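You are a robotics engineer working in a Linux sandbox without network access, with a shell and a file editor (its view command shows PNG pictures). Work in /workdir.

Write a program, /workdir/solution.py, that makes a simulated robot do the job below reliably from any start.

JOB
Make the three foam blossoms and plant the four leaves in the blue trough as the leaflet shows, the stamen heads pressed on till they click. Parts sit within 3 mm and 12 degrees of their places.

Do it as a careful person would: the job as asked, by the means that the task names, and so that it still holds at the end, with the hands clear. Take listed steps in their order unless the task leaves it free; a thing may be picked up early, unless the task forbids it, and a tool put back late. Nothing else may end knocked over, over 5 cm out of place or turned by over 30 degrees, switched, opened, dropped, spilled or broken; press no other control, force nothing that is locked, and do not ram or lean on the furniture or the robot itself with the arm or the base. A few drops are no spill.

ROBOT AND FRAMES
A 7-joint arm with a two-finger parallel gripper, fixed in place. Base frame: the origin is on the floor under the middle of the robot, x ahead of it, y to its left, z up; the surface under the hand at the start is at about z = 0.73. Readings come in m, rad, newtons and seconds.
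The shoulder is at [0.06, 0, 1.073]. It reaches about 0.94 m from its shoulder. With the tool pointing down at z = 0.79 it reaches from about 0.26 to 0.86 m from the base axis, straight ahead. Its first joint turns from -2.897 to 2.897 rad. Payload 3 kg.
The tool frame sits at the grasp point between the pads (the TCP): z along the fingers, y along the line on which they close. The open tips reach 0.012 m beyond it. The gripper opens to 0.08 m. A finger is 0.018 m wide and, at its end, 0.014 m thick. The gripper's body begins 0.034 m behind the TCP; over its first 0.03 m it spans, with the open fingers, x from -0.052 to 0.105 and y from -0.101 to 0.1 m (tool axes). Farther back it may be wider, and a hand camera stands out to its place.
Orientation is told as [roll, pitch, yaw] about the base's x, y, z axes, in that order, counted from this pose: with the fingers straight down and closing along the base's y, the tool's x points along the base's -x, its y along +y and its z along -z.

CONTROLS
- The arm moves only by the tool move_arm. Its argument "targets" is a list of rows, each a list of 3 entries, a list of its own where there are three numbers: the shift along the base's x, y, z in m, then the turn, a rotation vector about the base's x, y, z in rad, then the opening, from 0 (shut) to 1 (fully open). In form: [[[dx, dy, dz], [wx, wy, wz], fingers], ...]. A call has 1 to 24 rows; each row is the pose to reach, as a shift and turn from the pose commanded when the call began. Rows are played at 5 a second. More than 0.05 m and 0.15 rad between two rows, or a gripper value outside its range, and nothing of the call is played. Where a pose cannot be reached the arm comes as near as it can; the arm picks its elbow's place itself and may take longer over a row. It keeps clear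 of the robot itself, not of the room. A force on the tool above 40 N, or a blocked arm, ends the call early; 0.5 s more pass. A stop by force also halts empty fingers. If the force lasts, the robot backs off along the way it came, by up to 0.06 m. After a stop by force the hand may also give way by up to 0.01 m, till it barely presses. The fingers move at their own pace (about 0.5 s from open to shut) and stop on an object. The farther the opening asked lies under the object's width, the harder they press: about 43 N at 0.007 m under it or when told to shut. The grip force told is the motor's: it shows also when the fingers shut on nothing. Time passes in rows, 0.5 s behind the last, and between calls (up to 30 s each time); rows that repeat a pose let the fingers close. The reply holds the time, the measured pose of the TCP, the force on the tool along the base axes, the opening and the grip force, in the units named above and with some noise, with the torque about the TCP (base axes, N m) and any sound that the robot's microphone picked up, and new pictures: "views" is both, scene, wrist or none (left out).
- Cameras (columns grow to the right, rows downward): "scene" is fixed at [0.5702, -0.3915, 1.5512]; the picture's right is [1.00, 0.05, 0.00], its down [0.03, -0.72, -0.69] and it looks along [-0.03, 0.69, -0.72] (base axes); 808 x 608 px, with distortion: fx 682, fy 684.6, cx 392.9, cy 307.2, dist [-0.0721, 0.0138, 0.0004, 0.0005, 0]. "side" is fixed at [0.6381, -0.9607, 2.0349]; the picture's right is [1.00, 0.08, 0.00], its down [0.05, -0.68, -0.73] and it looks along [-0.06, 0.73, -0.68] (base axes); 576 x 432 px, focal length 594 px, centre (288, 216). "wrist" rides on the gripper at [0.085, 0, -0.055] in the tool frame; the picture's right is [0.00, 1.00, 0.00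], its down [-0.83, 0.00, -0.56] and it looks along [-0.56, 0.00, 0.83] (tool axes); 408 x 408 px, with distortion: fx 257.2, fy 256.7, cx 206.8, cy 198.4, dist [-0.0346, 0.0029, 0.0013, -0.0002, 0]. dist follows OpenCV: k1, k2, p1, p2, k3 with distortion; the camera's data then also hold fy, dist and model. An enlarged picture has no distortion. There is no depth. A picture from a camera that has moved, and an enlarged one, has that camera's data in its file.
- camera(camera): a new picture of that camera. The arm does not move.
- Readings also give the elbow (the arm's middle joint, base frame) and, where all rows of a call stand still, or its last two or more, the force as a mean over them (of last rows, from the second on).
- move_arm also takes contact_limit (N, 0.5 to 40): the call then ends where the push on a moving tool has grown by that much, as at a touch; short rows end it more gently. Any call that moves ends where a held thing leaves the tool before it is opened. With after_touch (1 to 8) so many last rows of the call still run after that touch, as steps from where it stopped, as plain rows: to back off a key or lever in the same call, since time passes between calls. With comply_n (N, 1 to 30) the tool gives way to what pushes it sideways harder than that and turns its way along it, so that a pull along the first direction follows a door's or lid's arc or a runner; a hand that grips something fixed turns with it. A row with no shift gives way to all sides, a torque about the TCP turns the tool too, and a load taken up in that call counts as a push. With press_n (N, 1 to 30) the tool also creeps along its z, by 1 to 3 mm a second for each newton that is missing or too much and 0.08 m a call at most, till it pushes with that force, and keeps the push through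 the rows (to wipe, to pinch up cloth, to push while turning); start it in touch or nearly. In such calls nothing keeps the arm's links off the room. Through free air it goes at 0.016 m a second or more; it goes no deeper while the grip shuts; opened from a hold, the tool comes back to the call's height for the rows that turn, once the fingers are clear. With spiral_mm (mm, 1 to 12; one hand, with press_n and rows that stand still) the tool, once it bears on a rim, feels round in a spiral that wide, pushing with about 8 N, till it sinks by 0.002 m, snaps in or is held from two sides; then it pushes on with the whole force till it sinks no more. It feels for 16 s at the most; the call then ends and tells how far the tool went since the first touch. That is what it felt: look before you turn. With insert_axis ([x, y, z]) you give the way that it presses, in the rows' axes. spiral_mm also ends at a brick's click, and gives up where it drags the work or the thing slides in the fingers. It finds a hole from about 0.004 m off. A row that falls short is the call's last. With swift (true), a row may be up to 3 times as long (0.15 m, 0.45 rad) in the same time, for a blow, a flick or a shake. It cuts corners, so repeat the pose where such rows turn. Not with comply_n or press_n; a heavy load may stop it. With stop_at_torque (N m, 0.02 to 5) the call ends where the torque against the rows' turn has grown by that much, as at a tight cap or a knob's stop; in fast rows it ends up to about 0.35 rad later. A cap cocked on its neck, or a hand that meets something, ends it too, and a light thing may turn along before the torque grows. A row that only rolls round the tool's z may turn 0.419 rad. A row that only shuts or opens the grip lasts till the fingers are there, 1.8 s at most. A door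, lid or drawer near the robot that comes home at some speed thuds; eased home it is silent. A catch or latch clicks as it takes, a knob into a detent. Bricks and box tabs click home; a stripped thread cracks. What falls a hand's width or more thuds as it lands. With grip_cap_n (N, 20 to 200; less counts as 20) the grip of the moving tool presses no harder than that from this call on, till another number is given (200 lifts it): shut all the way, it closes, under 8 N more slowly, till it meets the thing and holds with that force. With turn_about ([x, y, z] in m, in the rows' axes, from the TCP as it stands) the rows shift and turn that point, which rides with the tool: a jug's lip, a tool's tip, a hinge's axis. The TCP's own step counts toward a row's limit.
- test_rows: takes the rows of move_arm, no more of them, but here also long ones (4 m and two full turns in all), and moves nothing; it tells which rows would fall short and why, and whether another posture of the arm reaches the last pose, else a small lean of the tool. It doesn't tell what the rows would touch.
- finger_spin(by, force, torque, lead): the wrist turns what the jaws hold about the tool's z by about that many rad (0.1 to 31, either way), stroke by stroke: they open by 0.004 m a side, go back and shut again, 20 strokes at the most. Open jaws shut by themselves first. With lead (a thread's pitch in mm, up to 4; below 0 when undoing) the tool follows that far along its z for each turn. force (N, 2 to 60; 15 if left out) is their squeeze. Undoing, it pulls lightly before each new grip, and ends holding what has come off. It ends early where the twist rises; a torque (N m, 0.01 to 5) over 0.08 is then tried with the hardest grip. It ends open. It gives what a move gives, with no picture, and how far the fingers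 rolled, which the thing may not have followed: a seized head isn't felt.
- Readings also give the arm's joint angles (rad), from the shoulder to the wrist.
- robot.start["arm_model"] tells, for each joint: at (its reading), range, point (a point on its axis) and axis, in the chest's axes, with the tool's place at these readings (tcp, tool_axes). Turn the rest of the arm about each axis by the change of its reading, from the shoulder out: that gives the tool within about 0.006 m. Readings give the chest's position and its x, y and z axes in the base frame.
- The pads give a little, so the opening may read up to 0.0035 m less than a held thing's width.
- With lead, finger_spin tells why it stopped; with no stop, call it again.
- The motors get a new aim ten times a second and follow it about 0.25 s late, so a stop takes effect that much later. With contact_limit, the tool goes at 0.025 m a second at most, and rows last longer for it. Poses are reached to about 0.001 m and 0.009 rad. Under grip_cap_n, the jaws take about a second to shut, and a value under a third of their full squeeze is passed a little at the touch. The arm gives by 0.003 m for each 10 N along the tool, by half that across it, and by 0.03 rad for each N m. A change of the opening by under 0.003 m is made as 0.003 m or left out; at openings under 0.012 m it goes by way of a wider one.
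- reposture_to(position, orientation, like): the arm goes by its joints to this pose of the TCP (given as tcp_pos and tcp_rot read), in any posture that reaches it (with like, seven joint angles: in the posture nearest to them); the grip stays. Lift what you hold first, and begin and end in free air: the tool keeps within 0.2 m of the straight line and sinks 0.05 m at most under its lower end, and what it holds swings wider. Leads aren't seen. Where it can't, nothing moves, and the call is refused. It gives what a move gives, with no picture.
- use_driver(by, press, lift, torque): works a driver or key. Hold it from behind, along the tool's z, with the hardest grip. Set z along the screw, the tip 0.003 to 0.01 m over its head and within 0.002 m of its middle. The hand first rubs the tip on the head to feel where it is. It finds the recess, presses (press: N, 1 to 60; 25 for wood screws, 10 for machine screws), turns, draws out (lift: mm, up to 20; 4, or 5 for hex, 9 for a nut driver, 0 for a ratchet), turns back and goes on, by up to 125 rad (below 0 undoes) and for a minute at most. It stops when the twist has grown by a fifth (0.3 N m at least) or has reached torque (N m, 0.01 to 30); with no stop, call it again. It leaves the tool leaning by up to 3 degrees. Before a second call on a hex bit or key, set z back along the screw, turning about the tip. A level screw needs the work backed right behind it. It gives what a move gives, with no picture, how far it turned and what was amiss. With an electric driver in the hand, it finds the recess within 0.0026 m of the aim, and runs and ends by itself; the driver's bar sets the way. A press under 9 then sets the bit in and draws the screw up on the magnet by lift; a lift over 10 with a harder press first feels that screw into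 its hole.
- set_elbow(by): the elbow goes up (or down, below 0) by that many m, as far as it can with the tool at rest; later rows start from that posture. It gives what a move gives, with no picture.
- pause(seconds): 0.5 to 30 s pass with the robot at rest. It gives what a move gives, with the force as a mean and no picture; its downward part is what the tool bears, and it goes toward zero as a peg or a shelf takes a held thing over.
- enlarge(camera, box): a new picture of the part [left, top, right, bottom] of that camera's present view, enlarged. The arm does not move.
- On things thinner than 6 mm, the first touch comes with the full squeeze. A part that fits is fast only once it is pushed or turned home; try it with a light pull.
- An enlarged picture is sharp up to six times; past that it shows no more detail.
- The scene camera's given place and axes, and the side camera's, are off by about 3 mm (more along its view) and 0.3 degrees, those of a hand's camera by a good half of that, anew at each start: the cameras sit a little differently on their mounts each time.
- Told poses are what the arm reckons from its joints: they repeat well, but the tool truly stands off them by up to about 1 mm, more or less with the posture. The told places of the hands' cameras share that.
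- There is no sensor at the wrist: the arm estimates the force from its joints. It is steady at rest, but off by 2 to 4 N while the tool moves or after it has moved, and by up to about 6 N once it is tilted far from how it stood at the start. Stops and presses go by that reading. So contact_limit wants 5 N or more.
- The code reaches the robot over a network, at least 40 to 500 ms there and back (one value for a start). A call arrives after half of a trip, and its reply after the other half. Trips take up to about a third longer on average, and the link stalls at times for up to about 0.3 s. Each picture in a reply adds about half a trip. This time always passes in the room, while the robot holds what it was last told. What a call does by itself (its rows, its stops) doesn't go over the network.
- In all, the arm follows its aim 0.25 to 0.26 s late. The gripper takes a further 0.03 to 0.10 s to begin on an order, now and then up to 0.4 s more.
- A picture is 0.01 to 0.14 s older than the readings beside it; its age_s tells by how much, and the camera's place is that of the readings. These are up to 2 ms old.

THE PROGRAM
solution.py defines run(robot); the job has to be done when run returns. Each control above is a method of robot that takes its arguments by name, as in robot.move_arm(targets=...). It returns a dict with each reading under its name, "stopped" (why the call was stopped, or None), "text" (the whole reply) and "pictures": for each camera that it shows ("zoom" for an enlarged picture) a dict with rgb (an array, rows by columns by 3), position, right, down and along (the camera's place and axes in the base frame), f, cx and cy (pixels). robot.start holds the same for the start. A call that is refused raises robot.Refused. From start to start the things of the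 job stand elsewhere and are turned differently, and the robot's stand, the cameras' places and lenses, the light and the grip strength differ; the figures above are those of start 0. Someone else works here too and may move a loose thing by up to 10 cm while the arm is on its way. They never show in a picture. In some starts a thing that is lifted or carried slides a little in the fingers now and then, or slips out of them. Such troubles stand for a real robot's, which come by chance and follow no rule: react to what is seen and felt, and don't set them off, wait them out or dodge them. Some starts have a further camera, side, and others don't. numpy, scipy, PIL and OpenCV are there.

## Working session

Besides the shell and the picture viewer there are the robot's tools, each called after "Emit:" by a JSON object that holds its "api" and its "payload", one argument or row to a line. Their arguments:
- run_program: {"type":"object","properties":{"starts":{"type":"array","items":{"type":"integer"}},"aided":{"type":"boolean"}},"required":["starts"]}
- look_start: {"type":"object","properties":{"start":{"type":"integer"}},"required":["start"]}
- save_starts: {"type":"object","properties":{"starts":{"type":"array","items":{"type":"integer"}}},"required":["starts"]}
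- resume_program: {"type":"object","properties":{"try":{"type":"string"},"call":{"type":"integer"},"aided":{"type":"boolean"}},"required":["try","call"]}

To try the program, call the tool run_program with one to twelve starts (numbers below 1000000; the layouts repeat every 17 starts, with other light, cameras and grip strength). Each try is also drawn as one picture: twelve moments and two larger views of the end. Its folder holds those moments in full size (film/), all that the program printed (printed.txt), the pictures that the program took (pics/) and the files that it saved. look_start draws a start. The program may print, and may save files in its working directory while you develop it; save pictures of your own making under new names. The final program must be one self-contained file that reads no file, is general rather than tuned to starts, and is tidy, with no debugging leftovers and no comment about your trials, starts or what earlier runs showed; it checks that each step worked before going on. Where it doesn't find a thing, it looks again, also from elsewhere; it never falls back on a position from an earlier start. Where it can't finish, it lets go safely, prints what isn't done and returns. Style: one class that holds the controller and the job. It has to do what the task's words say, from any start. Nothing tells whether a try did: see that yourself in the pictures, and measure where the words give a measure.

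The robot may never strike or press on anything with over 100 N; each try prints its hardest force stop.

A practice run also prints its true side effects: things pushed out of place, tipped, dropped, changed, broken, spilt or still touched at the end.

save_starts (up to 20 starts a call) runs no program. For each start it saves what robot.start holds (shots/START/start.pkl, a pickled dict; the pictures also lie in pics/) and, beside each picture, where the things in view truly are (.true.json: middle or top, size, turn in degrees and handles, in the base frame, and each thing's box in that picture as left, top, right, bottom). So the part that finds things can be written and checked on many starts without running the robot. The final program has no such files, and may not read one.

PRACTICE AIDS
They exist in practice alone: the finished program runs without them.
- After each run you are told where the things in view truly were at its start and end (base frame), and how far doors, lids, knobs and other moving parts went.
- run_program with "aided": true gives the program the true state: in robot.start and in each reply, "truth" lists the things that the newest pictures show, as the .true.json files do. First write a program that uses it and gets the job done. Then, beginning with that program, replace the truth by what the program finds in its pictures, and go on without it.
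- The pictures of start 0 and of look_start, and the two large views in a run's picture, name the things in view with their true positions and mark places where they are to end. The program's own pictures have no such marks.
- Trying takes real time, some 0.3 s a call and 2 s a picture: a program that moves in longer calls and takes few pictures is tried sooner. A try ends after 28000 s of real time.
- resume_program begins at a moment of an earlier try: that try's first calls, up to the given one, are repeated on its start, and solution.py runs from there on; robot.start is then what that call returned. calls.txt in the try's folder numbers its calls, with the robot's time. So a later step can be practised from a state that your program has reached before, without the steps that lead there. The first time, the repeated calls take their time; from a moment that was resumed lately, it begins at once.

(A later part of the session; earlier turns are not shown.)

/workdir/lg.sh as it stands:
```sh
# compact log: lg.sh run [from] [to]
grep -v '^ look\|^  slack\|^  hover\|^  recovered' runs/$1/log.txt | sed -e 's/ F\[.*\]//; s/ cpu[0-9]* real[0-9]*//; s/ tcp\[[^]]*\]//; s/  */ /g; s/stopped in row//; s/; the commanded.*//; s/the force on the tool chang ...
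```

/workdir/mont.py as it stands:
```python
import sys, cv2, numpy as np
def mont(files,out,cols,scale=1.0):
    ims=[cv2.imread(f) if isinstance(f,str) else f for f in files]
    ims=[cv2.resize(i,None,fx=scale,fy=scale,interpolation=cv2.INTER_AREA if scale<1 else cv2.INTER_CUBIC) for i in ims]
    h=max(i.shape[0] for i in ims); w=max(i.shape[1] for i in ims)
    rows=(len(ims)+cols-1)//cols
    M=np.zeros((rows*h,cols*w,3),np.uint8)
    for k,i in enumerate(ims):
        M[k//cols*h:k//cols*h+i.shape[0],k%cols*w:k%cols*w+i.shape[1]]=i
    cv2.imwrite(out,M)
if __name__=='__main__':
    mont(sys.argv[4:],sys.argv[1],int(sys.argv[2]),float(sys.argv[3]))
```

```bash
cd /workdir && cat src/p_ctrl.py src/q_job.py
```

```text
# ---------------------------------------------------------------- the controller and the job

SOIL_HEIGHT = 0.776
SURVEY = ((-440, 60), (-440, -160), (-250, -160), (-250, 60), (0, 90), (-70, -160), (110, -160), (240, 70), (290, -160),
          (430, -160), (430, 70))


class Trouble(Exception):
    """A step that could not be done as planned."""


class Florist:
    """Poses are kept in the trough's frame, which stands at self.world in the robot's base frame."""

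    def __init__(self, robot):
        self.robot = robot
        self.mount, self.bias = np.eye(4), np.zeros(3)
        self.set_world(np.eye(4), robot.start)
        self.lens = robot.start["pictures"]["wrist"]
        self.camera = inverse(self.tool) @ make_view(self.lens).told
        self.opening = FULL_OPENING
        self.loose, self.planted, self.held, self.awkward = [], {}, None, []
        self.leaflet = LEAFLET + np.array([(-60, 40), (0, 0), (0, 0)]) * MM
        self.random = np.random.default_rng(0)

    # ------------------------------------------------------------ moving

    def set_world(self, world, reply):
        self.world, self.arm = world, make_arm(self.robot.start, world)
        self.note(reply)

    def note(self, reply):
        self.reply, self.posture = reply, np.array(reply["joint angles"])
        told = pose(reply["tcp_pos"], Rotation.from_euler("xyz", reply["tcp_rot"]).as_matrix()) @ POINTING_DOWN
        self.tool = inverse(self.world) @ told

    def move(self, goal, pace=0.04, rest=0, **limits):
        """Goes straight to the goal, at so many metres a row. False if it was stopped by a touch."""
        for _ in range(8):
            shift = self.world[:3, :3] @ (goal[:3, 3] - self.tool[:3, 3])
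            roll = self.world[:3, :3] @ rotation_between(self.tool, goal)
            count = int(max(np.linalg.norm(shift) / pace, np.linalg.norm(roll) / 0.14)) + 1
            shares = np.minimum(np.arange(1, count + rest + 1) / count, 1)[:24]
            rows = [[list(shift * share), list(roll * share), self.opening / FULL_OPENING] for share in shares]
            self.note(self.robot.move_arm(targets=rows, **limits))
            stopped = self.reply["stopped"]
            if stopped and "held thing" not in stopped:
                return False
            if not stopped and shares[-1] == 1:
                break
        if distance(self.tool, goal) > 0.01:
            raise Trouble("a pose is out of reach")
        return True

    def align(self, goal):
        """Comes as near to the goal as the arm can."""
        for _ in range(4):
            if not self.move(goal, 0.005, 1) or distance(self.tool, goal) < 0.45 * MM:
                break

    def step(self, rise, rows=3, **limits):
        """Shifts the arm's aim up or down, wherever the tool itself has got to."""
        self.note(self.robot.move_arm(targets=[[[0, 0, rise], [0, 0, 0], self.opening / FULL_OPENING]] * rows, **limits))

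    def set_fingers(self, opening, force=20):
        self.opening = float(np.clip(opening, 0, FULL_OPENING))
        for _ in range(4):
            self.step(0, 5, grip_cap_n=force)
            if not self.reply["stopped"]:
                break

    def fixed_points(self):
        return np.concatenate([STEM_POINTS, leaflet_ends(self.leaflet)] + [part_points(part) for part in self.planted.values()])

    def loose_points(self, but=None):
        return np.concatenate([np.zeros((0, 3))] + [part_points(part) for part in self.loose if part is not but])

    def things(self):
        """Points of the stems and of all parts that are not in the hand."""
        return np.concatenate([self.fixed_points(), self.loose_points()])

    def path_gap(self, path):
        """The least room along a path of postures, relative to what is wanted there."""
        steps = np.concatenate([np.linspace(a, b, int(np.abs(b - a).max() / 0.025) + 2)
                                for a, b in zip(path, path[1:])])
        tools, things = forward(self.arm, steps)[0], self.things()
        gap = np.minimum(hand_gap(tools, self.opening, things), arm_gap(self.arm, steps, things))
        if self.held:
            load = carried(tools, part_points(self.held, self.held.in_hand)[::3])
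            gap = np.minimum(gap, np.minimum(room_gap(load), cKDTree(things).query(load)[0] - 3 * MM).min(1))
        gone = np.r_[0, np.cumsum(np.abs(np.diff(steps, axis=0)).max(1))]
        wanted = np.minimum(0.03, np.minimum(gap[0] + 0.1 * gone, gap[-1] + 0.1 * (gone[-1] - gone)))
        return float((gap - wanted).min())

    def raised(self, posture, height):
        tool = forward(self.arm, posture[None])[0][0]
        inward = unit((self.arm.points[0] - tool[:3, 3]) * [1, 1, 0])
        return solve(self.arm, shifted(tool, (UP + 0.15 * inward) * height), posture[None], 15)[0][0]

    def route(self, posture):
        routes = []
        for first, second in ((0, 0), (0.04, 0.04), (0.09, 0.03), (0.03, 0.09), (0.1, 0.1), (0.17, 0.17), (0.27, 0.27)):
            via = [self.raised(self.posture, first), self.raised(posture, second)] if first else []
            path = [self.posture] + via + [posture]
            routes.append((self.path_gap(path), path))
            if routes[-1][0] > -3 * MM:
                return path
        gap, path = max(routes, key=lambda route: route[0])
        if gap < -20 * MM:
            raise Trouble("no free way")
        return path

    def travel(self, posture):
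        """Goes to the posture through free air, by the joints."""
        path = self.route(posture)
        for a, b in zip(path, path[1:]):
            for step in np.linspace(a, b, int(np.abs(b - a).max() / 1.0) + 2)[1:]:
                goal = self.world @ forward(self.arm, step[None])[0][0] @ POINTING_DOWN
                try:
                    self.note(self.robot.reposture_to(
                        position=list(goal[:3, 3]), like=list(step),
                        orientation=list(Rotation.from_matrix(goal[:3, :3]).as_euler("xyz"))))
                except self.robot.Refused as refusal:
                    raise Trouble(str(refusal))
                if self.reply["stopped"] and "held thing" not in self.reply["stopped"]:
                    raise Trouble("the arm was stopped on its way")

    def best_postures(self, tools, things):
        """For each pose the easiest posture that reaches it and keeps clear, and its cost."""
        postures, reached = postures_for(self.arm, tools, self.posture)
        clear = arm_gap(self.arm, postures.reshape(-1, 7), things).reshape(reached.shape) > 0
        cost = 0.12 * np.linalg.norm(postures - self.posture, axis=2) + strain(self.arm, postures)
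        cost = np.where(reached & clear, cost, np.inf)
        return postures[np.arange(len(tools)), cost.argmin(1)], cost.min(1)

    # ------------------------------------------------------------ looking

    def snap(self, point, radius):
        """An enlarged picture of the hand camera, of so many metres round the point."""
        lens, size = self.lens, len(self.lens["rgb"])
        local = apply(inverse(self.tool @ self.camera), point)
        depth = max(local[2], 0.03)
        half = int(np.clip(radius / depth * lens["f"], size / 12, size / 2))
        u, v = np.clip(local[:2] / depth * lens["f"] + [lens["cx"], lens["cy"]], half, size - half).astype(int).tolist()
        reply = self.robot.enlarge(camera="wrist", box=[u - half, v - half, u + half, v + half])
        view = make_view(reply["pictures"]["zoom"])
        view.told = shifted(view.told, -self.bias)
        view.tool = inverse(self.world) @ view.told @ inverse(self.camera)
        view.eye = view.tool @ self.camera @ self.mount
        view.screens = [(view.tool, np.concatenate([finger_boxes(self.reply["grip_width"]), PALM[:1]])),
                        (np.eye(4), ROOM[2:4]), (SHEAR, self.leaflet[None])]
        return view

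    def slack(self, point):
        """How far the trough stands off its reckoned place, which differs a little with the arm's posture."""
        view = self.snap(point, 0.11)
        for part in self.loose + list(self.planted.values()) + [self.held] * bool(self.held):
            if distance(part.pose, self.tool) < 0.2:
                view.covered |= grown(silhouette(view, MODELS[part.kind], part.pose), 5)
        fit = refine(MODELS["trough"], np.eye(4), [view], (2, 1.2, 0.7, 0.5), shift=0.6, tilt=0.01, twist=0.01)
        return fit.pose[:3, 3] * (fit.fit > 0.6)

    def look(self, point, radius, reach=0.16, earlier=(), steepness=55, pointing=None):
        """Takes the camera to a free place within reach of the point, unlike the earlier views, for a picture."""
        tools = np.array([spin(yaw) @ POINTING_DOWN @ turn([0, pitch, 0]) @ turn([roll, 0, 0]) for yaw in range(0, 360, 30)
                          for pitch in (-0.3, 0, 0.3, 0.6, 0.9) for roll in (-0.4, 0, 0.4)])
        eyes = tools @ self.camera
        tools[:, :3, 3] = point - reach * eyes[:, :3, 2] - eyes[:, :3, 3]
        sights, things = eyes[:, :3, 2], self.things()
        cost = np.maximum(0, steepness - np.degrees(np.arcsin(-sights[:, 2]))) / 20 + self.random.random(len(tools)) / 20
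        for view in earlier:
            cost += np.maximum(0, 40 - np.degrees(np.arccos(sights @ unit(point - view.eye[:3, 3]) * 0.999))) / 15
        if pointing is not None:
            cost += 8 * np.linalg.norm(tools[:, :3, 2] - pointing, axis=1) ** 2
        for side in ((0.02, 0, 0), (-0.02, 0, 0), (0, 0.02, 0), (0, -0.02, 0)):
            cost += screened(point - reach * sights, point + side, ROOM[2:4]) / 2
        cost += 0.1 * np.arccos(np.clip((np.einsum("nij,ij->n", tools[:, :3, :3], self.tool[:3, :3]) - 1) / 2, -1, 1))
        usable = np.flatnonzero(within_reach(self.arm, tools) & (hand_gap(tools, self.opening, things) > 0.015))
        usable = usable[np.argsort(cost[usable])[:30]]
        if len(usable):
            postures, effort = self.best_postures(tools[usable], things)
            if np.isfinite(effort.min()):
                self.travel(postures[np.argmin(cost[usable] + effort)])
                self.step(0, 1)
                return self.snap(point, radius)
        if reach > 0.45:
            raise Trouble("no place to look from")
        return self.look(point, radius, reach + 0.05, earlier, steepness, pointing)

    def find_trough(self):
        """Finds the trough with the room's cameras, then measures it and the hand camera's seat from near by."""
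        for name in ("scene", "side", "wrist"):
            if name not in self.robot.start["pictures"]:
                continue
            view = make_view(self.robot.camera(camera=name)["pictures"][name])
            fits = [refine(MODELS["trough"], T, [view], (12, 8, 5, 3, 2), shift=20, tilt=0.3, twist=5)
                    for T in trough_guesses(view, SOIL_HEIGHT)]
            best = max(fits, key=lambda fit: fit.fit)
            if best.fit > 0.5 and self.measure_trough(levelled(best.pose, SOIL_HEIGHT)):
                view.eye = inverse(best.pose) @ view.told
                return self.find_leaflet(view)
        raise Trouble("the trough was not found")

    def measure_trough(self, world):
        """Looks at the trough with the hand leaning every way, which also tells how the camera sits on the hand."""
        self.set_world(world, self.reply)
        views, tools = [], []
        for lean, degrees in ((0, 0), (50, 90), (50, 160), (50, 220), (0, 180), (50, 320), (50, 20), (0, 0)):
            point = np.array([-0.09 * bearing(degrees)[0] * bool(views), 0, 0.02])
            reach = 0.18 if views else 0.3
            views.append(self.look(point, reach / 2, reach, pointing=unit(bearing(degrees) * np.tan(np.radians(lean)) - UP)))
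            tools.append(self.world @ self.tool)
            if len(views) == 1:
                self.set_world(world @ trough_offset(views[0]), self.reply)
            views[-1].screens[0] = (tools[-1], views[-1].screens[0][1])
        self.camera, bias = camera_seat(tools, [view.told for view in views])
        self.bias = self.bias + bias
        for view in views:
            view.told = shifted(view.told, -bias)
        world, self.mount, fit = calibrate(views, self.world, self.mount, (5, 3, 2, 1.2, 0.8, 0.5, 0.5))
        self.set_world(world, self.reply)
        return fit > 0.65

    def find_leaflet(self, overview):
        """Narrows down the room that is left free for the leaflet."""
        views = [overview, self.look(np.array([0.19, 0.15, -0.03]), 0.1, 0.24, steepness=60)]
        views[-1].screens.pop()
        best = max((refine(MODELS["leaflet"], pose((x, 0, 0)), views, (8, 5, 3, 2), shift=4, tilt=0.3, twist=0.5)
                    for x in np.arange(-0.06, 0.04, 0.01)), key=lambda fit: fit.fit)
        if best.fit > 0.6:
            self.leaflet = LEAFLET + np.array([best.pose[0, 3] + np.array([-6, 6]) * MM, (0, 0), (0, 0)])

    def sort_out(self, views, point, radius):
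        """Replaces what was known of the loose parts about the point by what the views show."""
        self.loose = [part for part in self.loose if np.linalg.norm((middle_of(part) - point)[:2]) > radius]
        known = [part for part in self.loose if part.sure] + list(self.planted.values())
        self.loose = merged(self.loose, parts_in(views, known, self.random))

    def scan(self, point, radius=0.11):
        self.sort_out([self.look(point, 0.15, 0.27, steepness=80)], point, radius)

    def survey(self):
        """Looks over the whole work place for loose parts."""
        self.loose = []
        for x, y in SURVEY:
            self.scan(np.array([x, y, -35]) * MM, 0)

    def inspect(self, point):
        """Finds anew, from two sides, what lies about the point."""
        views = []
        for _ in range(2):
            views.append(self.look(point, 0.06, 0.16, views))
        self.sort_out(views, point, 0.042)

    # ------------------------------------------------------------ planning

    def free_spots(self, near):
        """A few clear places on the mat, away from all that is tall, and in easy reach."""
        spots = np.array([(x, y, MAT[2, 1]) for x in np.arange(-0.37, 0.34, 0.02) for y in np.arange(-0.14, 0.09, 0.02)])
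        spots, points = spots[support_height(spots) == MAT[2, 1]], np.concatenate([EDGES, self.things()])
        low, tall = [cKDTree(some[:, :2]).query(spots[:, :2])[0] for some in (points, points[points[:, 2] > -0.01])]
        reach = np.linalg.norm((spots - self.arm.points[0])[:, :2], axis=1)
        cost = (np.maximum(0, 0.05 - low) * 100 + np.maximum(0, 0.11 - tall) * 40 + np.maximum(0.08, np.abs(reach - 0.58)) * 12
                + np.linalg.norm(spots - near, axis=1))
        best = []
        for _ in range(3):
            best.append(spots[cost.argmin()])
            cost += np.linalg.norm(spots - best[-1], axis=1) < 0.07
        return best

    def targets(self, slot, part):
        """The poses in which the part might be let go: in its place, or where it can be taken better."""
        others = cKDTree(np.concatenate([self.fixed_points(), self.loose_points(part)]))
        aside = rest_targets(part.kind, self.free_spots(middle_of(part))) + stand_targets() * (part.kind == "leaf")
        return home_targets(slot) + [target for target in aside
                                     if others.query(part_points(part, target.pose))[0].min() > 0.008]

    def reach_costs(self, tools):
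        """Postures for the poses, and their costs; the hand must also get away from there, upwards and backwards."""
        postures, cost = self.best_postures(tools, self.things())
        for away in (shifted(tools, UP * 0.045), tools @ pose(UP * -APPROACH)):
            after, reached = solve(self.arm, away, postures, 10)
            cost += np.where(reached & (np.abs(after - postures).max(1) < 0.6), strain(self.arm, after) / 2, np.inf)
        return postures, cost

    def best_placing(self, part, grasps, targets):
        """The cheapest pair of a grasp and a target, with the arm's postures for taking and for setting down."""
        count, best = len(grasps.cost), Record(cost=np.inf)
        tools = (np.array([target.pose for target in targets])[:, None] @ grasps.tools).reshape(-1, 4, 4)
        cost = np.add.outer([target.cost for target in targets], grasps.cost).ravel() + lean_cost(self.arm, tools)
        order, fixed, loose = np.argsort(cost)[:np.isfinite(cost).sum()], self.fixed_points(), self.loose_points(part)
        first, taking = np.tile(self.posture, (count, 1)), np.full(count, 0 if part is self.held else np.nan)
        for batch in np.array_split(order, len(order) // 150 + 1):
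            if not len(batch) or cost[batch[0]] > best.cost - 0.8:
                break
            batch = batch[~np.isinf(taking[batch % count])]
            cost[batch] += crowding_cost(tools[batch], grasps.spread[batch % count], fixed, loose)
            batch = batch[np.argsort(cost[batch])[:min(50, np.sum(cost[batch] < best.cost))]]
            if not len(batch):
                continue
            new = np.unique(batch[np.isnan(taking[batch % count])] % count)
            if len(new):
                first[new], taking[new] = self.reach_costs(part.pose @ grasps.tools[new])
            last, setting = self.reach_costs(tools[batch])
            total = cost[batch] + taking[batch % count] + setting
            if total.min() < best.cost:
                target, grasp = divmod(batch[total.argmin()], count)
                best = Record(cost=total.min(), grasp=chosen(grasps, grasp), target=targets[target], first=first[grasp],
                              last=last[total.argmin()])
        return best if best.cost < np.inf else None

    def possible(self, part, grasps):
        """Those of the grasps for which there is room."""
        lift = UP * np.clip(-room_gap(apply(part.pose, MODELS[part.kind].vertices)).min(), -MM, MM)
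        grasps = rated(grasps, lean_cost(self.arm, shifted(part.pose, lift) @ grasps.tools))
        return rated(grasps, crowding_cost(shifted(part.pose, lift) @ grasps.tools, grasps.spread, self.fixed_points(),
                                           self.loose_points(part)))

    def plan(self, part, slot):
        """The grasp that takes the part farthest towards its place."""
        targets = self.targets(slot, part)
        placing = self.best_placing(part, self.possible(part, GRASPS[part.kind]), targets)
        if not placing:
            if part.kind == "leaf":
                grasps = clear_of("leaf", self.possible(part, slanted(GRASPS["leaf"])))
            else:
                grasps = self.possible(part, rough_grasps(part.kind, part.pose))
            placing = self.best_placing(part, chosen(grasps, np.argsort(grasps.cost)[:600]),
                                        [target for target in targets if target.role == "rest"])
        if not placing:
            raise Trouble(f"no way to take the {NAMES[part.kind]}")
        return placing
```

```bash
cd /workdir && cat src/r_hand.py src/z_run.py; cat dev.py off.py; ls
```

```text
    # ------------------------------------------------------------ handling

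    def go(self, goal, posture):
        """Goes through free air to the pose, in a posture like the given one."""
        self.travel(solve(self.arm, goal, posture[None], 12)[0][0])
        if not self.move(goal, rest=1):
            raise Trouble("the hand met something")

    def rise(self, height):
        self.move(shifted(self.tool, UP * height), 0.008)

    def take(self, part, placing):
        """Has a last look at the part from just over it, grips it and lifts it."""
        grasp, name = placing.grasp, NAMES[part.kind]
        self.set_fingers(grasp.spread)
        self.go(part.pose @ grasp.tools @ pose(UP * -APPROACH), placing.first)
        fit = refine(MODELS[part.kind], part.pose, [self.snap(middle_of(part), 0.045)], (2.5, 1.5, 1, 0.7, 0.5),
                     shift=(0.6, 0.6, 0.15), tilt=0.4, twist=1)
        if fit.fit < 0.55:
            raise Trouble(f"the {name} is not where it was")
        part.pose, goal = fit.pose, fit.pose @ grasp.tools
        self.align(goal @ pose(UP * -0.02))
        if not self.move(goal, 0.005, 1, contact_limit=10) and distance(self.tool, goal) > 2 * MM:
            self.move(goal @ pose(UP * -APPROACH), 0.008)
            raise Trouble(f"the fingers met something beside the {name}")
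        self.set_fingers(grasp.grip)
        self.loose = [other for other in self.loose if other is not part]
        self.held, part.grasp = part, grasp
        part.in_hand = part.seat = inverse(self.tool) @ part.pose
        self.move(shifted(self.tool, UP * 0.02), 0.005)
        self.move(shifted(self.tool, UP * 0.025), 0.012, 1)
        self.study_held()

    def gripping(self):
        return self.reply["finger_force"] > 0.8 and self.reply["grip_width"] > 0.2 * self.held.grasp.width

    def study_held(self):
        """Measures how the part sits in the fingers; gives how far it has shifted there."""
        part = self.held
        model, before = MODELS[part.kind], part.in_hand
        part.pose = self.tool @ before
        if not self.gripping():
            raise Trouble(f"the {NAMES[part.kind]} is not in the fingers")
        view = self.snap(middle_of(part), 0.022 if part.kind == "head" else 0.04)
        squash = max(0, 0.95 - self.reply["grip_width"] / part.grasp.width) * (part.kind != "head")
        axis, best = view.tool[:3, 1], Record(fit=-1)
        for drop, tip in [(drop, tip) for tip in (0, -0.2, 0.2, -0.45, 0.45) for drop in (0, 0.003, 0.006)]:
            guess = nudged(view.tool @ part.seat, np.r_[-UP * drop, axis * tip])
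            fit = refine(model, guess, [view], shift=(1.2, 1.2, 0.15 if part.kind == "head" else 0.8), tilt=6, twist=6,
                         axis=axis, squash=squash, squash_doubt=0.15 * squash + 1e-5)
            if fit.fit > best.fit + 0.05:
                best, seat = fit, inverse(view.tool) @ guess
            if best.fit > 0.78:
                break
        if best.fit < 0.5:
            raise Trouble(f"the {NAMES[part.kind]} can't be made out in the fingers")
        part.pose, part.in_hand, part.seat = best.pose, inverse(view.tool) @ best.pose, seat
        return distance(before, part.in_hand) + 0.012 * np.linalg.norm(rotation_between(before, part.in_hand))

    def hover(self, targets):
        """Brings the held part over the best target that its seat in the fingers allows."""
        part = self.held
        for _ in range(4):
            grasp = Record(tools=inverse(part.in_hand)[None], cost=np.zeros(1), spread=part.grasp.spread[None])
            placing = self.best_placing(part, grasp, targets)
            if not placing:
                raise Trouble(f"no way to set the {NAMES[part.kind]} down")
            over = shifted(placing.target.pose, UP * (placing.target.rise + HOVER))
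            self.go(over @ inverse(part.in_hand), placing.last)
            if self.study_held() < 2 * MM:
                break
        target = Record(**vars(placing.target))
        target.slack = self.slack(target.pose[:3, 3]) if target.role != "rest" else np.zeros(3)
        target.pose = shifted(target.pose, target.slack)
        self.align(shifted(over, target.slack) @ inverse(part.in_hand))
        return target

    def lower(self, target):
        """Lowers the held part to the target. False, and back up, if it missed the pin or the hole."""
        part, start = self.held, self.tool
        goal = target.pose @ inverse(part.in_hand)
        if target.rise > 0:
            entered = shifted(goal, UP * max(0.0, target.rise - 4.5 * MM))
            self.move(entered, 0.004, 1, contact_limit=7)
            if distance(self.tool, entered) > 2.5 * MM or self.study_held() > 3 * MM:
                self.move(start, 0.005, 1)
                self.study_held()
                return False
        self.move(goal, 0.005, 1, contact_limit=7)
        return True

    def press(self):
        """Presses down, step by step, till a click is heard; then takes the push back."""
        start, rest, aim, clicked = self.tool[2, 3], self.reply["wrist_force"][2], 0.0, False
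        while not clicked and aim > -0.022 and self.reply["wrist_force"][2] - rest < 27 and start - self.tool[2, 3] < 0.007:
            self.step(-1.5 * MM)
            aim = self.tool[2, 3] - start if self.reply["stopped"] else aim - 1.5 * MM
            clicked = "heard: snap" in self.reply["text"] or "heard: click" in self.reply["text"]
        self.step(self.tool[2, 3] - start - aim)
        return clicked

    def let_go(self):
        part = self.held
        self.set_fingers(part.grasp.spread)
        self.held, part.pose = None, self.tool @ part.in_hand
        self.loose.append(part)
        self.move(self.tool @ pose(UP * -APPROACH), 0.008, 1)

    def put(self, targets):
        """Sets the held part down at one of the targets, and gives that one."""
        for _ in range(4):
            target = self.hover(targets)
            if self.lower(target):
                self.held.clicked = self.held.kind == "head" and target.role == "home" and self.press()
                self.let_go()
                return target
        raise Trouble(f"the {NAMES[self.held.kind]} keeps missing its place")

    def recover(self):
        """Gets the hand free and empty after a step that failed, and finds out where the part is."""
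        part = self.held
        self.rise(0.03)
        if part and self.gripping():
            spot = self.free_spots(self.tool[:3, 3])[0]
            tools = np.array([pose(spot + UP * 0.075) @ spin(yaw) @ POINTING_DOWN for yaw in range(0, 360, 30)])
            postures, cost = self.best_postures(tools, self.things())
            self.go(tools[cost.argmin()], postures[cost.argmin()])
            lowest = min(part_points(part, self.tool @ part.in_hand)[:, 2].min(), self.tool[2, 3] - PAD_TIP)
            self.move(shifted(self.tool, UP * (spot[2] + 0.004 - lowest)), 0.005, 1, contact_limit=6)
            self.let_go()
            self.scan(spot)
        elif part:
            self.held = None
            self.set_fingers(0.05)
            known = sum(other.kind == part.kind and other.sure for other in self.loose)
            self.scan(middle_of(part) * [1, 1, 0] + UP * MAT[2, 1])
            if sum(other.kind == part.kind and other.sure for other in self.loose) <= known:
                self.survey()

    # ------------------------------------------------------------ the job

    def lies_flat(self, part):
        point = part.pose[:3, 3]
        return (part.kind in LAYERS and part.sure and angle(part.pose[:3, 2], UP) < 6
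                and abs(point[2] - support_height(point)) < 4 * MM and np.ptp(support_height(part_points(part))) == 0)

    def pick_out(self, slot):
        """A loose part for the slot, whose pose is known well enough to take it."""
        def effort(part):
            middle = middle_of(part)
            failures = sum(np.linalg.norm(point - middle) < 0.03 for point in self.awkward)
            return (0.5 * failures + 2 * (not part.sure) + 0.2 * np.linalg.norm(middle - slot.pose[:3, 3])
                    - 1.2 * (box_gap(middle * [1, 1, 0], TROUGH) <= 0))

        for _ in range(10):
            choice = [part for part in self.loose
                      if part.kind == slot.kind or not part.sure and COLOURS[part.kind] == COLOURS[slot.kind]]
            if not choice:
                self.survey()
                continue
            part = min(choice, key=effort)
            point = middle_of(part)
            if self.lies_flat(part) and all(np.linalg.norm(each - point) > 0.03 for each in self.awkward):
                part.pose = levelled(part.pose, support_height(point))
                return part
            self.inspect(point)
            near = [part for part in self.loose if np.linalg.norm(middle_of(part) - point) < 0.042]
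            found = [part for part in near if part.kind == slot.kind and part.sure]
            if found:
                return min(found, key=effort)
            self.awkward.append(point)
            if part.sure:
                self.scan(point)
        raise Trouble(f"no {NAMES[slot.kind]} was found")

    def sits_well(self, part, slot):
        """Measures the part that was just let go; whether it is in its place."""
        view = self.snap(middle_of(part), 0.04)
        guesses = [slot.pose, part.pose] + [slot.pose @ spin(yaw) for yaw in (-14, 14, -28, 28) if part.kind != "head"]
        fit = max((refine(MODELS[part.kind], T, [view], shift=(1, 1, 0.3), tilt=3, twist=8) for T in guesses),
                  key=lambda fit: fit.fit)
        part.pose = fit.pose
        return fit.fit > 0.5 and distance(fit.pose, slot.pose) < 2.2 * MM and turned_apart(part.kind, fit.pose, slot.pose) < 8

    def fill(self, slot):
        """Brings a part to the slot, by way of other places where that takes a new grasp."""
        for _ in range(14):
            point = None
            try:
                part = self.pick_out(slot)
                point = middle_of(part)
                self.take(part, self.plan(part, slot))
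                target = self.put(self.targets(slot, part))
                if target.role == "home" and self.sits_well(part, slot) and (part.kind != "head" or part.clicked):
                    self.loose.pop()
                    self.planted[slot.name] = part
                    return
            except Trouble:
                if point is None:
                    raise
                self.awkward.append(point)
                self.recover()
        raise Trouble(f"the {slot.name} could not be put in place")

    def build(self):
        slots = make_slots()
        try:
            self.find_trough()
            self.survey()
            for slot in slots:
                self.fill(slot)
        except Trouble as trouble:
            print(f"Stopped: {trouble}.")
        self.rise(0.08)
        undone = [slot.name for slot in slots if slot.name not in self.planted]
        print("Not done: " + ", ".join(undone) if undone else "All parts are in place.")


def run(robot):
    Florist(robot).build()
import glob,pickle,sys,time,json
import os
open('/tmp/all.py','w').write(_src:=''.join(open(_f).read() for _f in sorted(glob.glob('/workdir/src/[a-y]_*.py')))); exec(compile(_src,'/tmp/all.py','exec'))
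np.set_printoptions(precision=4,suppress=True,linewidth=170)
from mont import mont
def vfile(path):
    path=path.replace('.png',''); d=json.load(open(path+'.json')); d['rgb']=cv2.imread(path+'.png')[...,::-1]; return make_view(d)
def draw(view,items,scale=1,col=None):
    im=cv2.resize(view.rgb[...,::-1].copy(),None,fx=scale,fy=scale,interpolation=cv2.INTER_CUBIC)
    for k,(m,T) in enumerate(items):
        i,uv,n=contour(view,m,T)
        for u in uv:
            cv2.circle(im,tuple(np.round(((u+.5)*scale-.5)*8).astype(int).tolist()),5,col or [(0,0,255),(255,0,255),(255,128,0)][k%3],-1,cv2.LINE_AA,3)
    return im
def shapefit(build,p0,groups,mount=None,fitmount=False,reaches=(12,8,5,4,3,3),fixed=(),posedof=None,viewshift=0,verbose=True,minstr=2.0,prior=1.0):
    """groups: list of dict(T,views[,run]); build(p)->(pieces,spacing). mount: dict run->6vec"""
    names=[k for k in p0 if k not in fixed]; p=dict(p0); mount={k:np.array(v,float) for k,v in (mount or {0:np.zeros(6)}).items()}; mk=list(mount)
    posedof=posedof or [0,1,2,3,4,5]; nd=len(posedof)
    keys=sorted({getattr(v,'key',0) for g in groups for v in g['views']}); vs={k:np.zeros(3) for k in keys}
    def eye(v,m,s): return shifted(v.told@nudged(np.eye(4),m[getattr(v,'run',mk[0])]*1e-3),s[getattr(v,'key',0)]*1e-3)
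    for reach in reaches:
        pcs,sp=build(p); M=mesh(pcs,sp); obs=[]
        for gi,g in enumerate(groups):
            for v in g['views']:
                v.eye=eye(v,mount,vs); i,uv,n=contour(v,M,g['T'])
                if len(i)<3: continue
                d,s=nearest_edges(v,uv,n,max(2,reach*min(1,v.focal[0]/900))); ok=s>minstr
                obs.append((gi,v,i[ok],n[ok],np.sum(n*uv,1)[ok]+d[ok],np.minimum(1,np.sqrt(s[ok]/10))))
        V0=M.vertices; J=[]
        for k in names:
            q=dict(p); q[k]+=0.01; J.append((np.concatenate([v for v,_ in build(q)[0]])*MM-V0)/0.01)
        J=np.array(J).reshape(len(names),*V0.shape)
        def unpack(x):
            a=len(names); dp=x[:a]; Ts=[]
            for g in groups:
                s=np.zeros(6); s[posedof]=x[a:a+nd]; a+=nd; Ts.append(nudged(g['T'],s*[1e-3,1e-3,1e-3,1e-2,1e-2,1e-2]))
            m=dict(mount); s=dict(vs)
            if fitmount:
                for k in mk: m[k]=mount[k]+x[a:a+6]; a+=6
            if viewshift:
                for k in keys: s[k]=vs[k]+x[a:a+3]; a+=3
            return dp,Ts,m,s
        def res(x,sep=False):
            dp,Ts,m,s=unpack(x); V=V0+np.tensordot(dp,J,1) if names else V0; P=V[M.ends[:,0]]*(1-M.share)+V[M.ends[:,1]]*M.share
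            r=[(np.sum(n*pixels(v,apply(Ts[gi],P[i]),eye(v,m,s)),1)-t)*w for gi,v,i,n,t,w in obs]
            if sep: return r
            r.append(x*0.3*prior)
            if viewshift: r.append(np.concatenate([s[k] for k in keys])/viewshift*1.0)
            return np.concatenate(r)
        nx=len(names)+nd*len(groups)+6*len(mk)*fitmount+3*len(keys)*bool(viewshift)
        x=np.zeros(nx); r=res(x); Jx=np.array([(res(x+1e-3*e)-r)/1e-3 for e in np.eye(nx)]).T; n0=sum(len(o[2]) for o in obs)
        for it in range(15):
            rr=r+Jx@x; w=1/(1+(rr/max(0.5,reach/6))**2); w[n0:]=1
            x=-np.linalg.solve((Jx.T*w)@Jx,(Jx.T*w)@r)
        dp,Ts,m2,s2=unpack(x); rs=res(x,True); mount,vs=m2,s2
        for k,d in zip(names,dp): p[k]+=d
        for g,T in zip(groups,Ts): g['T']=T
        if verbose: print('reach',reach,'med',round(float(np.median(np.abs(np.concatenate(rs)))),3),len(np.concatenate(rs)))
    for g in groups:
        for v in g['views']: v.eye=eye(v,mount,vs)
    return p,mount,vs,mesh(*build(p))
def pr(p): print({k:round(float(v),2) for k,v in p.items()})
def unpack(d):
    v=Record(**d); v.rgb=cv2.imdecode(d['rgb'],1); v.covered=np.zeros(v.rgb.shape[:2],np.uint8); v.lab=cv2.cvtColor(cv2.GaussianBlur(v.rgb.astype(np.float32) / 255, (0, 0), 0.7), cv2.COLOR_RGB2Lab); return v
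def load(d):
    o=pickle.load(open(d+'/out.pkl','rb')); o['views']=[unpack(v) for v in o['views']]; o['start']=int(d.rstrip('/').split('start')[1]); return o
KIND={'calyx':'calyx','large petal layer':'large','medium petal layer':'medium','small petal layer':'small','leaf pick':'leaf'}
def truth(start,world):
    t=json.load(open(f'/workdir/shots/{start%17}/pics/000_scene.true.json'))['things']
    return [Record(kind=KIND[x['name']],centre=apply(inverse(world),x['centre']),yaw=x['yaw']-heading(world[:3,0]),tilt=x['tilt']) for x in t]
from dev import *
class Fake:
    def __init__(s,start): s.start=pickle.load(open(f'/workdir/shots/{start%17}/start.pkl','rb'))
def florist(start):
    w,L=pickle.load(open('/workdir/layouts.pkl','rb'))[start]
    f=Florist(Fake(start)); f.set_world(w,f.robot.start); f.loose=[Record(**q) for q in L]; x={7:2,8:2,11:-41,15:16}.get(start%17,-20); f.leaflet=LEAFLET+np.array([[x-6,x+6],[0,0],[0,0]])*MM; return f
def desc(T): return 'xyz%s yaw%.0f tilt%.0f'%(np.round(T[:3,3]/MM),heading(T[:3,0]),angle(T[:3,2],UP))
def one(start):
    f=florist(start); out=[]; slots=make_slots(); n=0
    for k,p in enumerate(f.loose):
        if p.kind not in KINDS: continue
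        ss=[s for s in slots if s.kind==p.kind]; slot=ss[n%len(ss)]; n+=1; t=time.time(); T0=p.pose; txt='%d %s %s'%(start,p.kind,desc(p.pose)); worst=0
        f.planted={s.name:make_part(s.kind,s.pose,True) for s in slots[:slots.index(slot)]}
        keep=f.loose; done={s.kind for s in slots[:slots.index(ss[0])]}; f.loose=[q for q in keep if q.kind not in done]
        for step in range(4):
            try:
                r=f.plan(p,slot); G=r.grasp.tools; worst=max(worst,r.cost)
                txt+=' -> %s %s c%.1f th%.0f ln%.0f w%.0f'%(r.target.role,np.round(r.target.pose[:3,3]/MM).astype(int),r.cost,angle(G[:3,2],-UP),angle((p.pose@G)[:3,2],-UP),r.grasp.width/MM)
            except Trouble as e: txt+=' !! %s'%e; worst=99; break
            if r.target.role=='home': break
            p.pose=r.target.pose
            if r.target.role=='rest':
                if p.kind=='leaf': sd=np.sign(p.pose[2,1]); p.pose=p.pose@spin(sd*20-np.degrees(np.arcsin(p.pose[2,0]))*sd)
                p.pose=shifted(p.pose,-UP*room_gap(apply(p.pose,MODELS[p.kind].vertices)).min())
        p.pose=T0; f.loose=keep
        if worst>LIM or time.time()-t>15: out.append(txt+' %.0fs'%(time.time()-t))
    return out
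if __name__=='__main__':
    import multiprocessing as mp
    KINDS=sys.argv[1].split(','); LIM=float(sys.argv[2]); print({k:len(g.cost) for k,g in GRASPS.items()})
    for r in mp.Pool(2).imap(one,list(map(int,sys.argv[3:])) or range(17)):
        if r: print('\n'.join(r),flush=True)
b.sh
base.py
chk1.py
chk10.py
chk11.py
chk12.py
chk13.py
chk14.py
chk15.py
chk2.py
chk3.py
chk4.py
chk5.py
chk6.py
chk7.py
chk8.py
chk9.py
dbg.py
dev.py
fit2.py
fit3.py
fit4.py
fit5.py
fit6.py
fit_trough.py
hand1.py
last.sh
layouts.pkl
lg.sh
mk.py
mont.py
off.py
off2.py
off3.py
off4.py
pics
runs
shapes.pkl
shapes2.pkl
shots
solution.py
src
start0
t1.py
tl.py
trough0.pkl
trough1.pkl
troughs.pkl
v
xbase.py
```

View /workdir/start0/pics/000_scene.png

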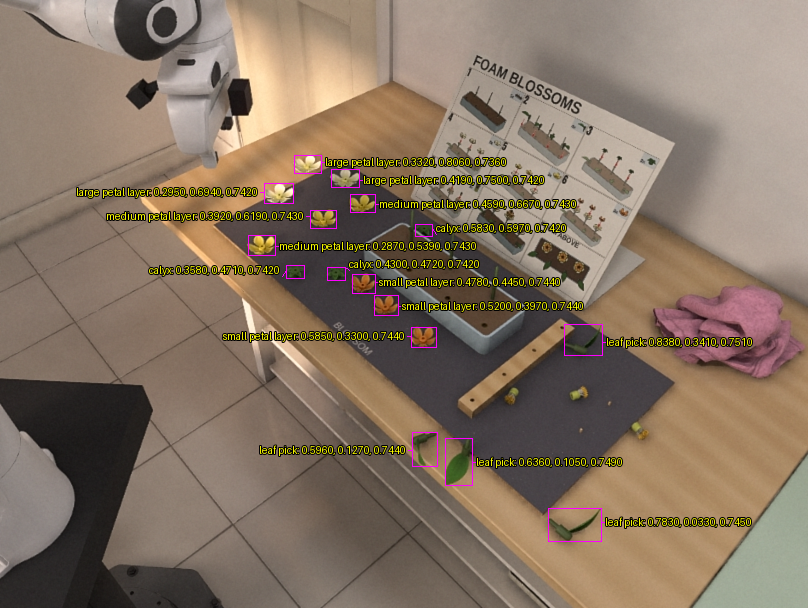

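```bash
cd /workdir && ls runs | tail -30 && sh lg.sh 028_start16 1 60
```

```text
018_start16
018_start2
018_start3
018_start5
018_start6
018_start7
019_start0
019_start1
019_start10
019_start11
019_start14
019_start4
019_start8
019_start9
020_start0
021_start11
022_start11
023_start11
024_start12
024_start16
025_start16
026_start12
026_start16
026_start5
027_start12
028_start0
028_start1
028_start12
028_start16
029_start12
leaflet [-235.3824 196.6176]
survey {'calyx': 3, 'leaf': 4, 'large': np.int64(1), 'medium': 4, 'head': 4, 'small': 3} clues 4
== leaf 2 #80 ln35 w79.9 g0.1
 plan 0.8s xyz[222.8 44.9 -25.8] yaw-171.4 tilt30.5 -> home xyz[-45. -30. 0.] yaw-105.0 tilt0.0 c3.1 G [-6.6 0. 18. ] th0 ln31 w12
 held moved0.9 [-6.1 0.1 18.5] xyz[222.8 44.8 18.6] yaw-167.9 tilt30.9 fit0.87 n1 sq0.40 d014 #106 ln30 w6.1 g21.6
 held moved0.8 [-6. 0.2 18.7] xyz[-124.9 -29.7 24.8] yaw-158.0 tilt0.7 fit0.86 n1 sq0.39 d015 #113 ln1 w6.5 g22.2
 held moved0.2 [-5.9 0.3 18.7] xyz[-124.5 -29.8 12.1] yaw-159.9 tilt0.3 fit0.86 n1 sq0.39 d016 #118 ln1 w6.5 g21.8
 lower True #119 ln1 w6.5 g22.3
== leaf 2 #121 ln2 w21.2 g0.1
 plan 0.5s xyz[-125.6 -30.3 0.7] yaw-157.3 tilt4.7 -> home xyz[-45. -30. 0.] yaw-105.0 tilt0.0 c1.1 G [-4.2 0. 18. ] th0 ln5 w12
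 held moved1.1 [-4.6 0.3 17.9] xyz[-125.4 -30.3 44.9] yaw-160.9 tilt4.7 fit0.86 n1 sq0.39 d019 #140 ln5 w6.1 g21.5
 held moved0.2 [-4.5 0.2 17.8] xyz[-44.7 -29.7 24.7] yaw-104.6 tilt0.3 fit0.92 n1 sq0.40 d020 #145 ln0 w6.5 g22.0
 held moved0.1 [-4.4 0.2 17.8] xyz[-44.8 -30.8 11.3] yaw-105.1 tilt0.2 fit0.93 n1 sq0.40 d021 #149 ln1 w6.1 g22.3
 lower True #150 ln0 w6.1 g22.0
 SITS d0.8 a5.0 xyz[-45.6 -30.2 0.4] yaw-104.3 tilt5.0 fit0.98 n6 sq-0.00 d022
== leaf 3 #153 ln1 w21.2 g0.0
 plan 0.9s xyz[ 222.3 -137.5 -24.9] yaw-162.9 tilt29.7 -> home xyz[ 45. -30. 0.] yaw-75.0 tilt0.0 c1.8 G [-6.5 1.1 15. ] th0 ln30 w12
 held moved0.9 [-6.5 0.1 15.2] xyz[ 222.3 -137.2 19.4] yaw-159.5 tilt29.5 fit0.93 n1 sq0.39 d025 #176 ln30 w6.5 g21.5
 held moved0.1 [-6.6 0.1 15.2] xyz[ 45.4 -30.4 25. ] yaw-74.8 tilt0.2 fit0.93 n1 sq0.40 d026 #182 ln1 w6.5 g22.3
 held moved0.1 [-6.6 0.1 15.2] xyz[ 45.1 -30.2 11.5] yaw-75.2 tilt0.1 fit0.92 n1 sq0.40 d027 #188 ln1 w6.5 g21.8
 lower True #189 ln1 w6.5 g21.9
 SITS d0.5 a5.0 xyz[ 45.3 -30.2 0.3] yaw-76.0 tilt5.0 fit0.99 n6 sq-0.00 d028
== leaf 1 #192 ln1 w20.5 g0.2
 plan 0.8s xyz[276.5 94.7 -34.6] yaw34.1 tilt90.0 -> stand xyz[-125. -30. 7.2] yaw100.0 tilt0.0 c8.7 G [3.4 9.4 6.3] th66 ln24 w12
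 held moved8.4 [-4.1 0.1 8.2] xyz[275.5 95.2 14.3] yaw26.5 tilt109.3 fit0.59 n15 sq0.38 d031 #217 ln23 w6.1 g22.0
 held moved1.4 [-4.1 -0.5 8.1] xyz[274.6 -83.9 -23.4] yaw56.5 tilt90.7 fit0.67 n15 sq0.38 d032 #222 ln5 w6.1 g22.3
 lower True #227 ln4 w6.1 g22.1
== leaf 1 #229 ln4 w21.2 g0.0
 plan 2.2s xyz[276.9 -86.9 -33.6] yaw66.1 tilt90.2 -> stand xyz[-125. -30. 7.2] yaw100.0 tilt0.0 c11.9 G [ 3.8 10.5 6.3] th66 ln24 w12
 held moved7.7 [-3.6 0.1 9.5] xyz[275.7 -86.7 14.9] yaw57.4 tilt107.8 fit0.74 n15 sq0.37 d035 #250 ln24 w6.1 g21.9
 held moved0.9 [-3.5 -0.2 9.9] xyz[274.4 -83.6 -23.7] yaw58.8 tilt89.0 fit0.74 n15 sq0.37 d036 #255 ln7 w6.1 g22.2
 lower True #260 ln8 w6.1 g21.7
== leaf 1 #262 ln8 w21.2 g0.1
 plan 1.9s xyz[277.5 -86.2 -34. ] yaw64.0 tilt90.1 -> stand xyz[125. -30. 5.6] yaw-140.0 tilt0.0 c13.1 G [3.1 8.6 6.2] th77 ln13 w12
 !! study_held the leaf is not in the fingers | #282 ln13 w0.0 g16.1 fit0.89 n1 sq-0.00 d039
== leaf 1 #287 ln34 w49.7 g0.2
 plan 4.1s xyz[ 298.4 -100.7 -19.5] yaw38.7 tilt171.8 -> rest xyz[-286.4 -4.4 -22.5] yaw56.5 tilt110.0 c17.5 G [ 1.8 4.8 -2.7] th154 ln24 w12
 held moved2.0 [-4.3 0.1 4.7] xyz[ 297.9 -100.4 25.1] yaw35.8 tilt170.0 fit0.80 n15 sq0.40 d043 #310 ln24 w6.5 g21.6
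 held moved0.3 [-4.4 0.2 4.7] xyz[ 281.7 -151.7 -14. ] yaw176.1 tilt109.4 fit0.80 n1 sq0.41 d044 #316 ln46 w6.5 g22.1
 lower True #321 ln45 w6.5 g22.4
== leaf 1 #323 ln45 w21.2 g0.1
 plan 2.2s xyz[ 283.3 -156.4 -33.7] yaw178.1 tilt90.2 -> rest xyz[-258.5 -12. -31.8] yaw180.0 tilt90.0 c13.5 G [2.7 7.3 2.6] th88 ln2 w12
 held moved1.5 [-2.9 0.1 6.8] xyz[ 283.8 -157.1 11.5] yaw176.3 tilt91.2 fit0.78 n15 sq0.40 d047 #341 ln2 w6.5 g22.0
 held moved0.3 [-2.9 0.1 6.7] xyz[ 281.1 -152. -23. ] yaw179.5 tilt90.6 fit0.65 n15 sq0.39 d048 #344 ln1 w6.5 g21.9
 lower True #347 ln2 w6.5 g22.3
== leaf 1 #349 ln2 w21.2 g0.0
 plan 0.8s xyz[ 282.4 -149.8 -34.2] yaw-176.8 tilt90.3 -> stand xyz[-125. -30. 7.2] yaw100.0 tilt0.0 c8.7 G [3.4 9.4 6.3] th66 ln24 w12
 held moved8.1 [-4.3 0.1 8.7] xyz[ 282.1 -150.9 14.3] yaw172.7 tilt110.6 fit0.77 n15 sq0.35 d051 #368 ln24 w6.1 g22.1
 held moved0.2 [-4.2 0.1 8.8] xyz[-254. 3.2 -23.2] yaw-120.3 tilt89.4 fit0.81 n1 sq0.35 d052 #373 ln6 w6.1 g21.6
 lower True #378 ln6 w6.1 g21.9
== leaf 1 #380 ln6 w21.2 g0.1
 plan 1.1s xyz[-256.7 6.7 -34. ] yaw-116.6 tilt90.4 -> stand xyz[-125. -30. 7.2] yaw100.0 tilt0.0 c8.8 G [3.4 9.4 6.3] th66 ln24 w12
 held moved3.3 [-2.6 -0. 11.6] xyz[-256. 5.5 11.4] yaw-123.3 tilt98.7 fit0.81 n2 sq0.38 d055 #402 ln24 w6.1 g21.9
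 held moved1.1 [-3.1 -0. 11.3] xyz[-125.5 -30.4 24.6] yaw100.0 tilt2.0 fit0.71 n15 sq0.34 d056 #409 ln75 w6.1 g21.9
 held moved0.8 [-3.2 -0.1 11. ] xyz[-125.3 -29.5 13.1] yaw101.3 tilt1.2 fit0.78 n1 sq0.37 d057 #416 ln77 w6.1 g21.8
 stop 417  2: touch
 lower True #417 ln77 w6.1 g22.0
== leaf 1 #419 ln77 w21.2 g0.0
 SOUND 425 ['heard: thud']
 plan 0.8s xyz[-175.7 -4.2 -33.7] yaw126.0 tilt90.3 -> rest xyz[-258.5 -12. -31.8] yaw180.0 tilt90.0 c14.1 G [43.9 12.1 25.5] th86 ln10 w4
```

```bash
cd /workdir
cd runs/028_start16 && python ../../mont.py ../../v/a.png 3 1.0 d030.jpg d031.jpg d032.jpg d050.jpg d051.jpg d047.jpg
```

```text
(no output)
```

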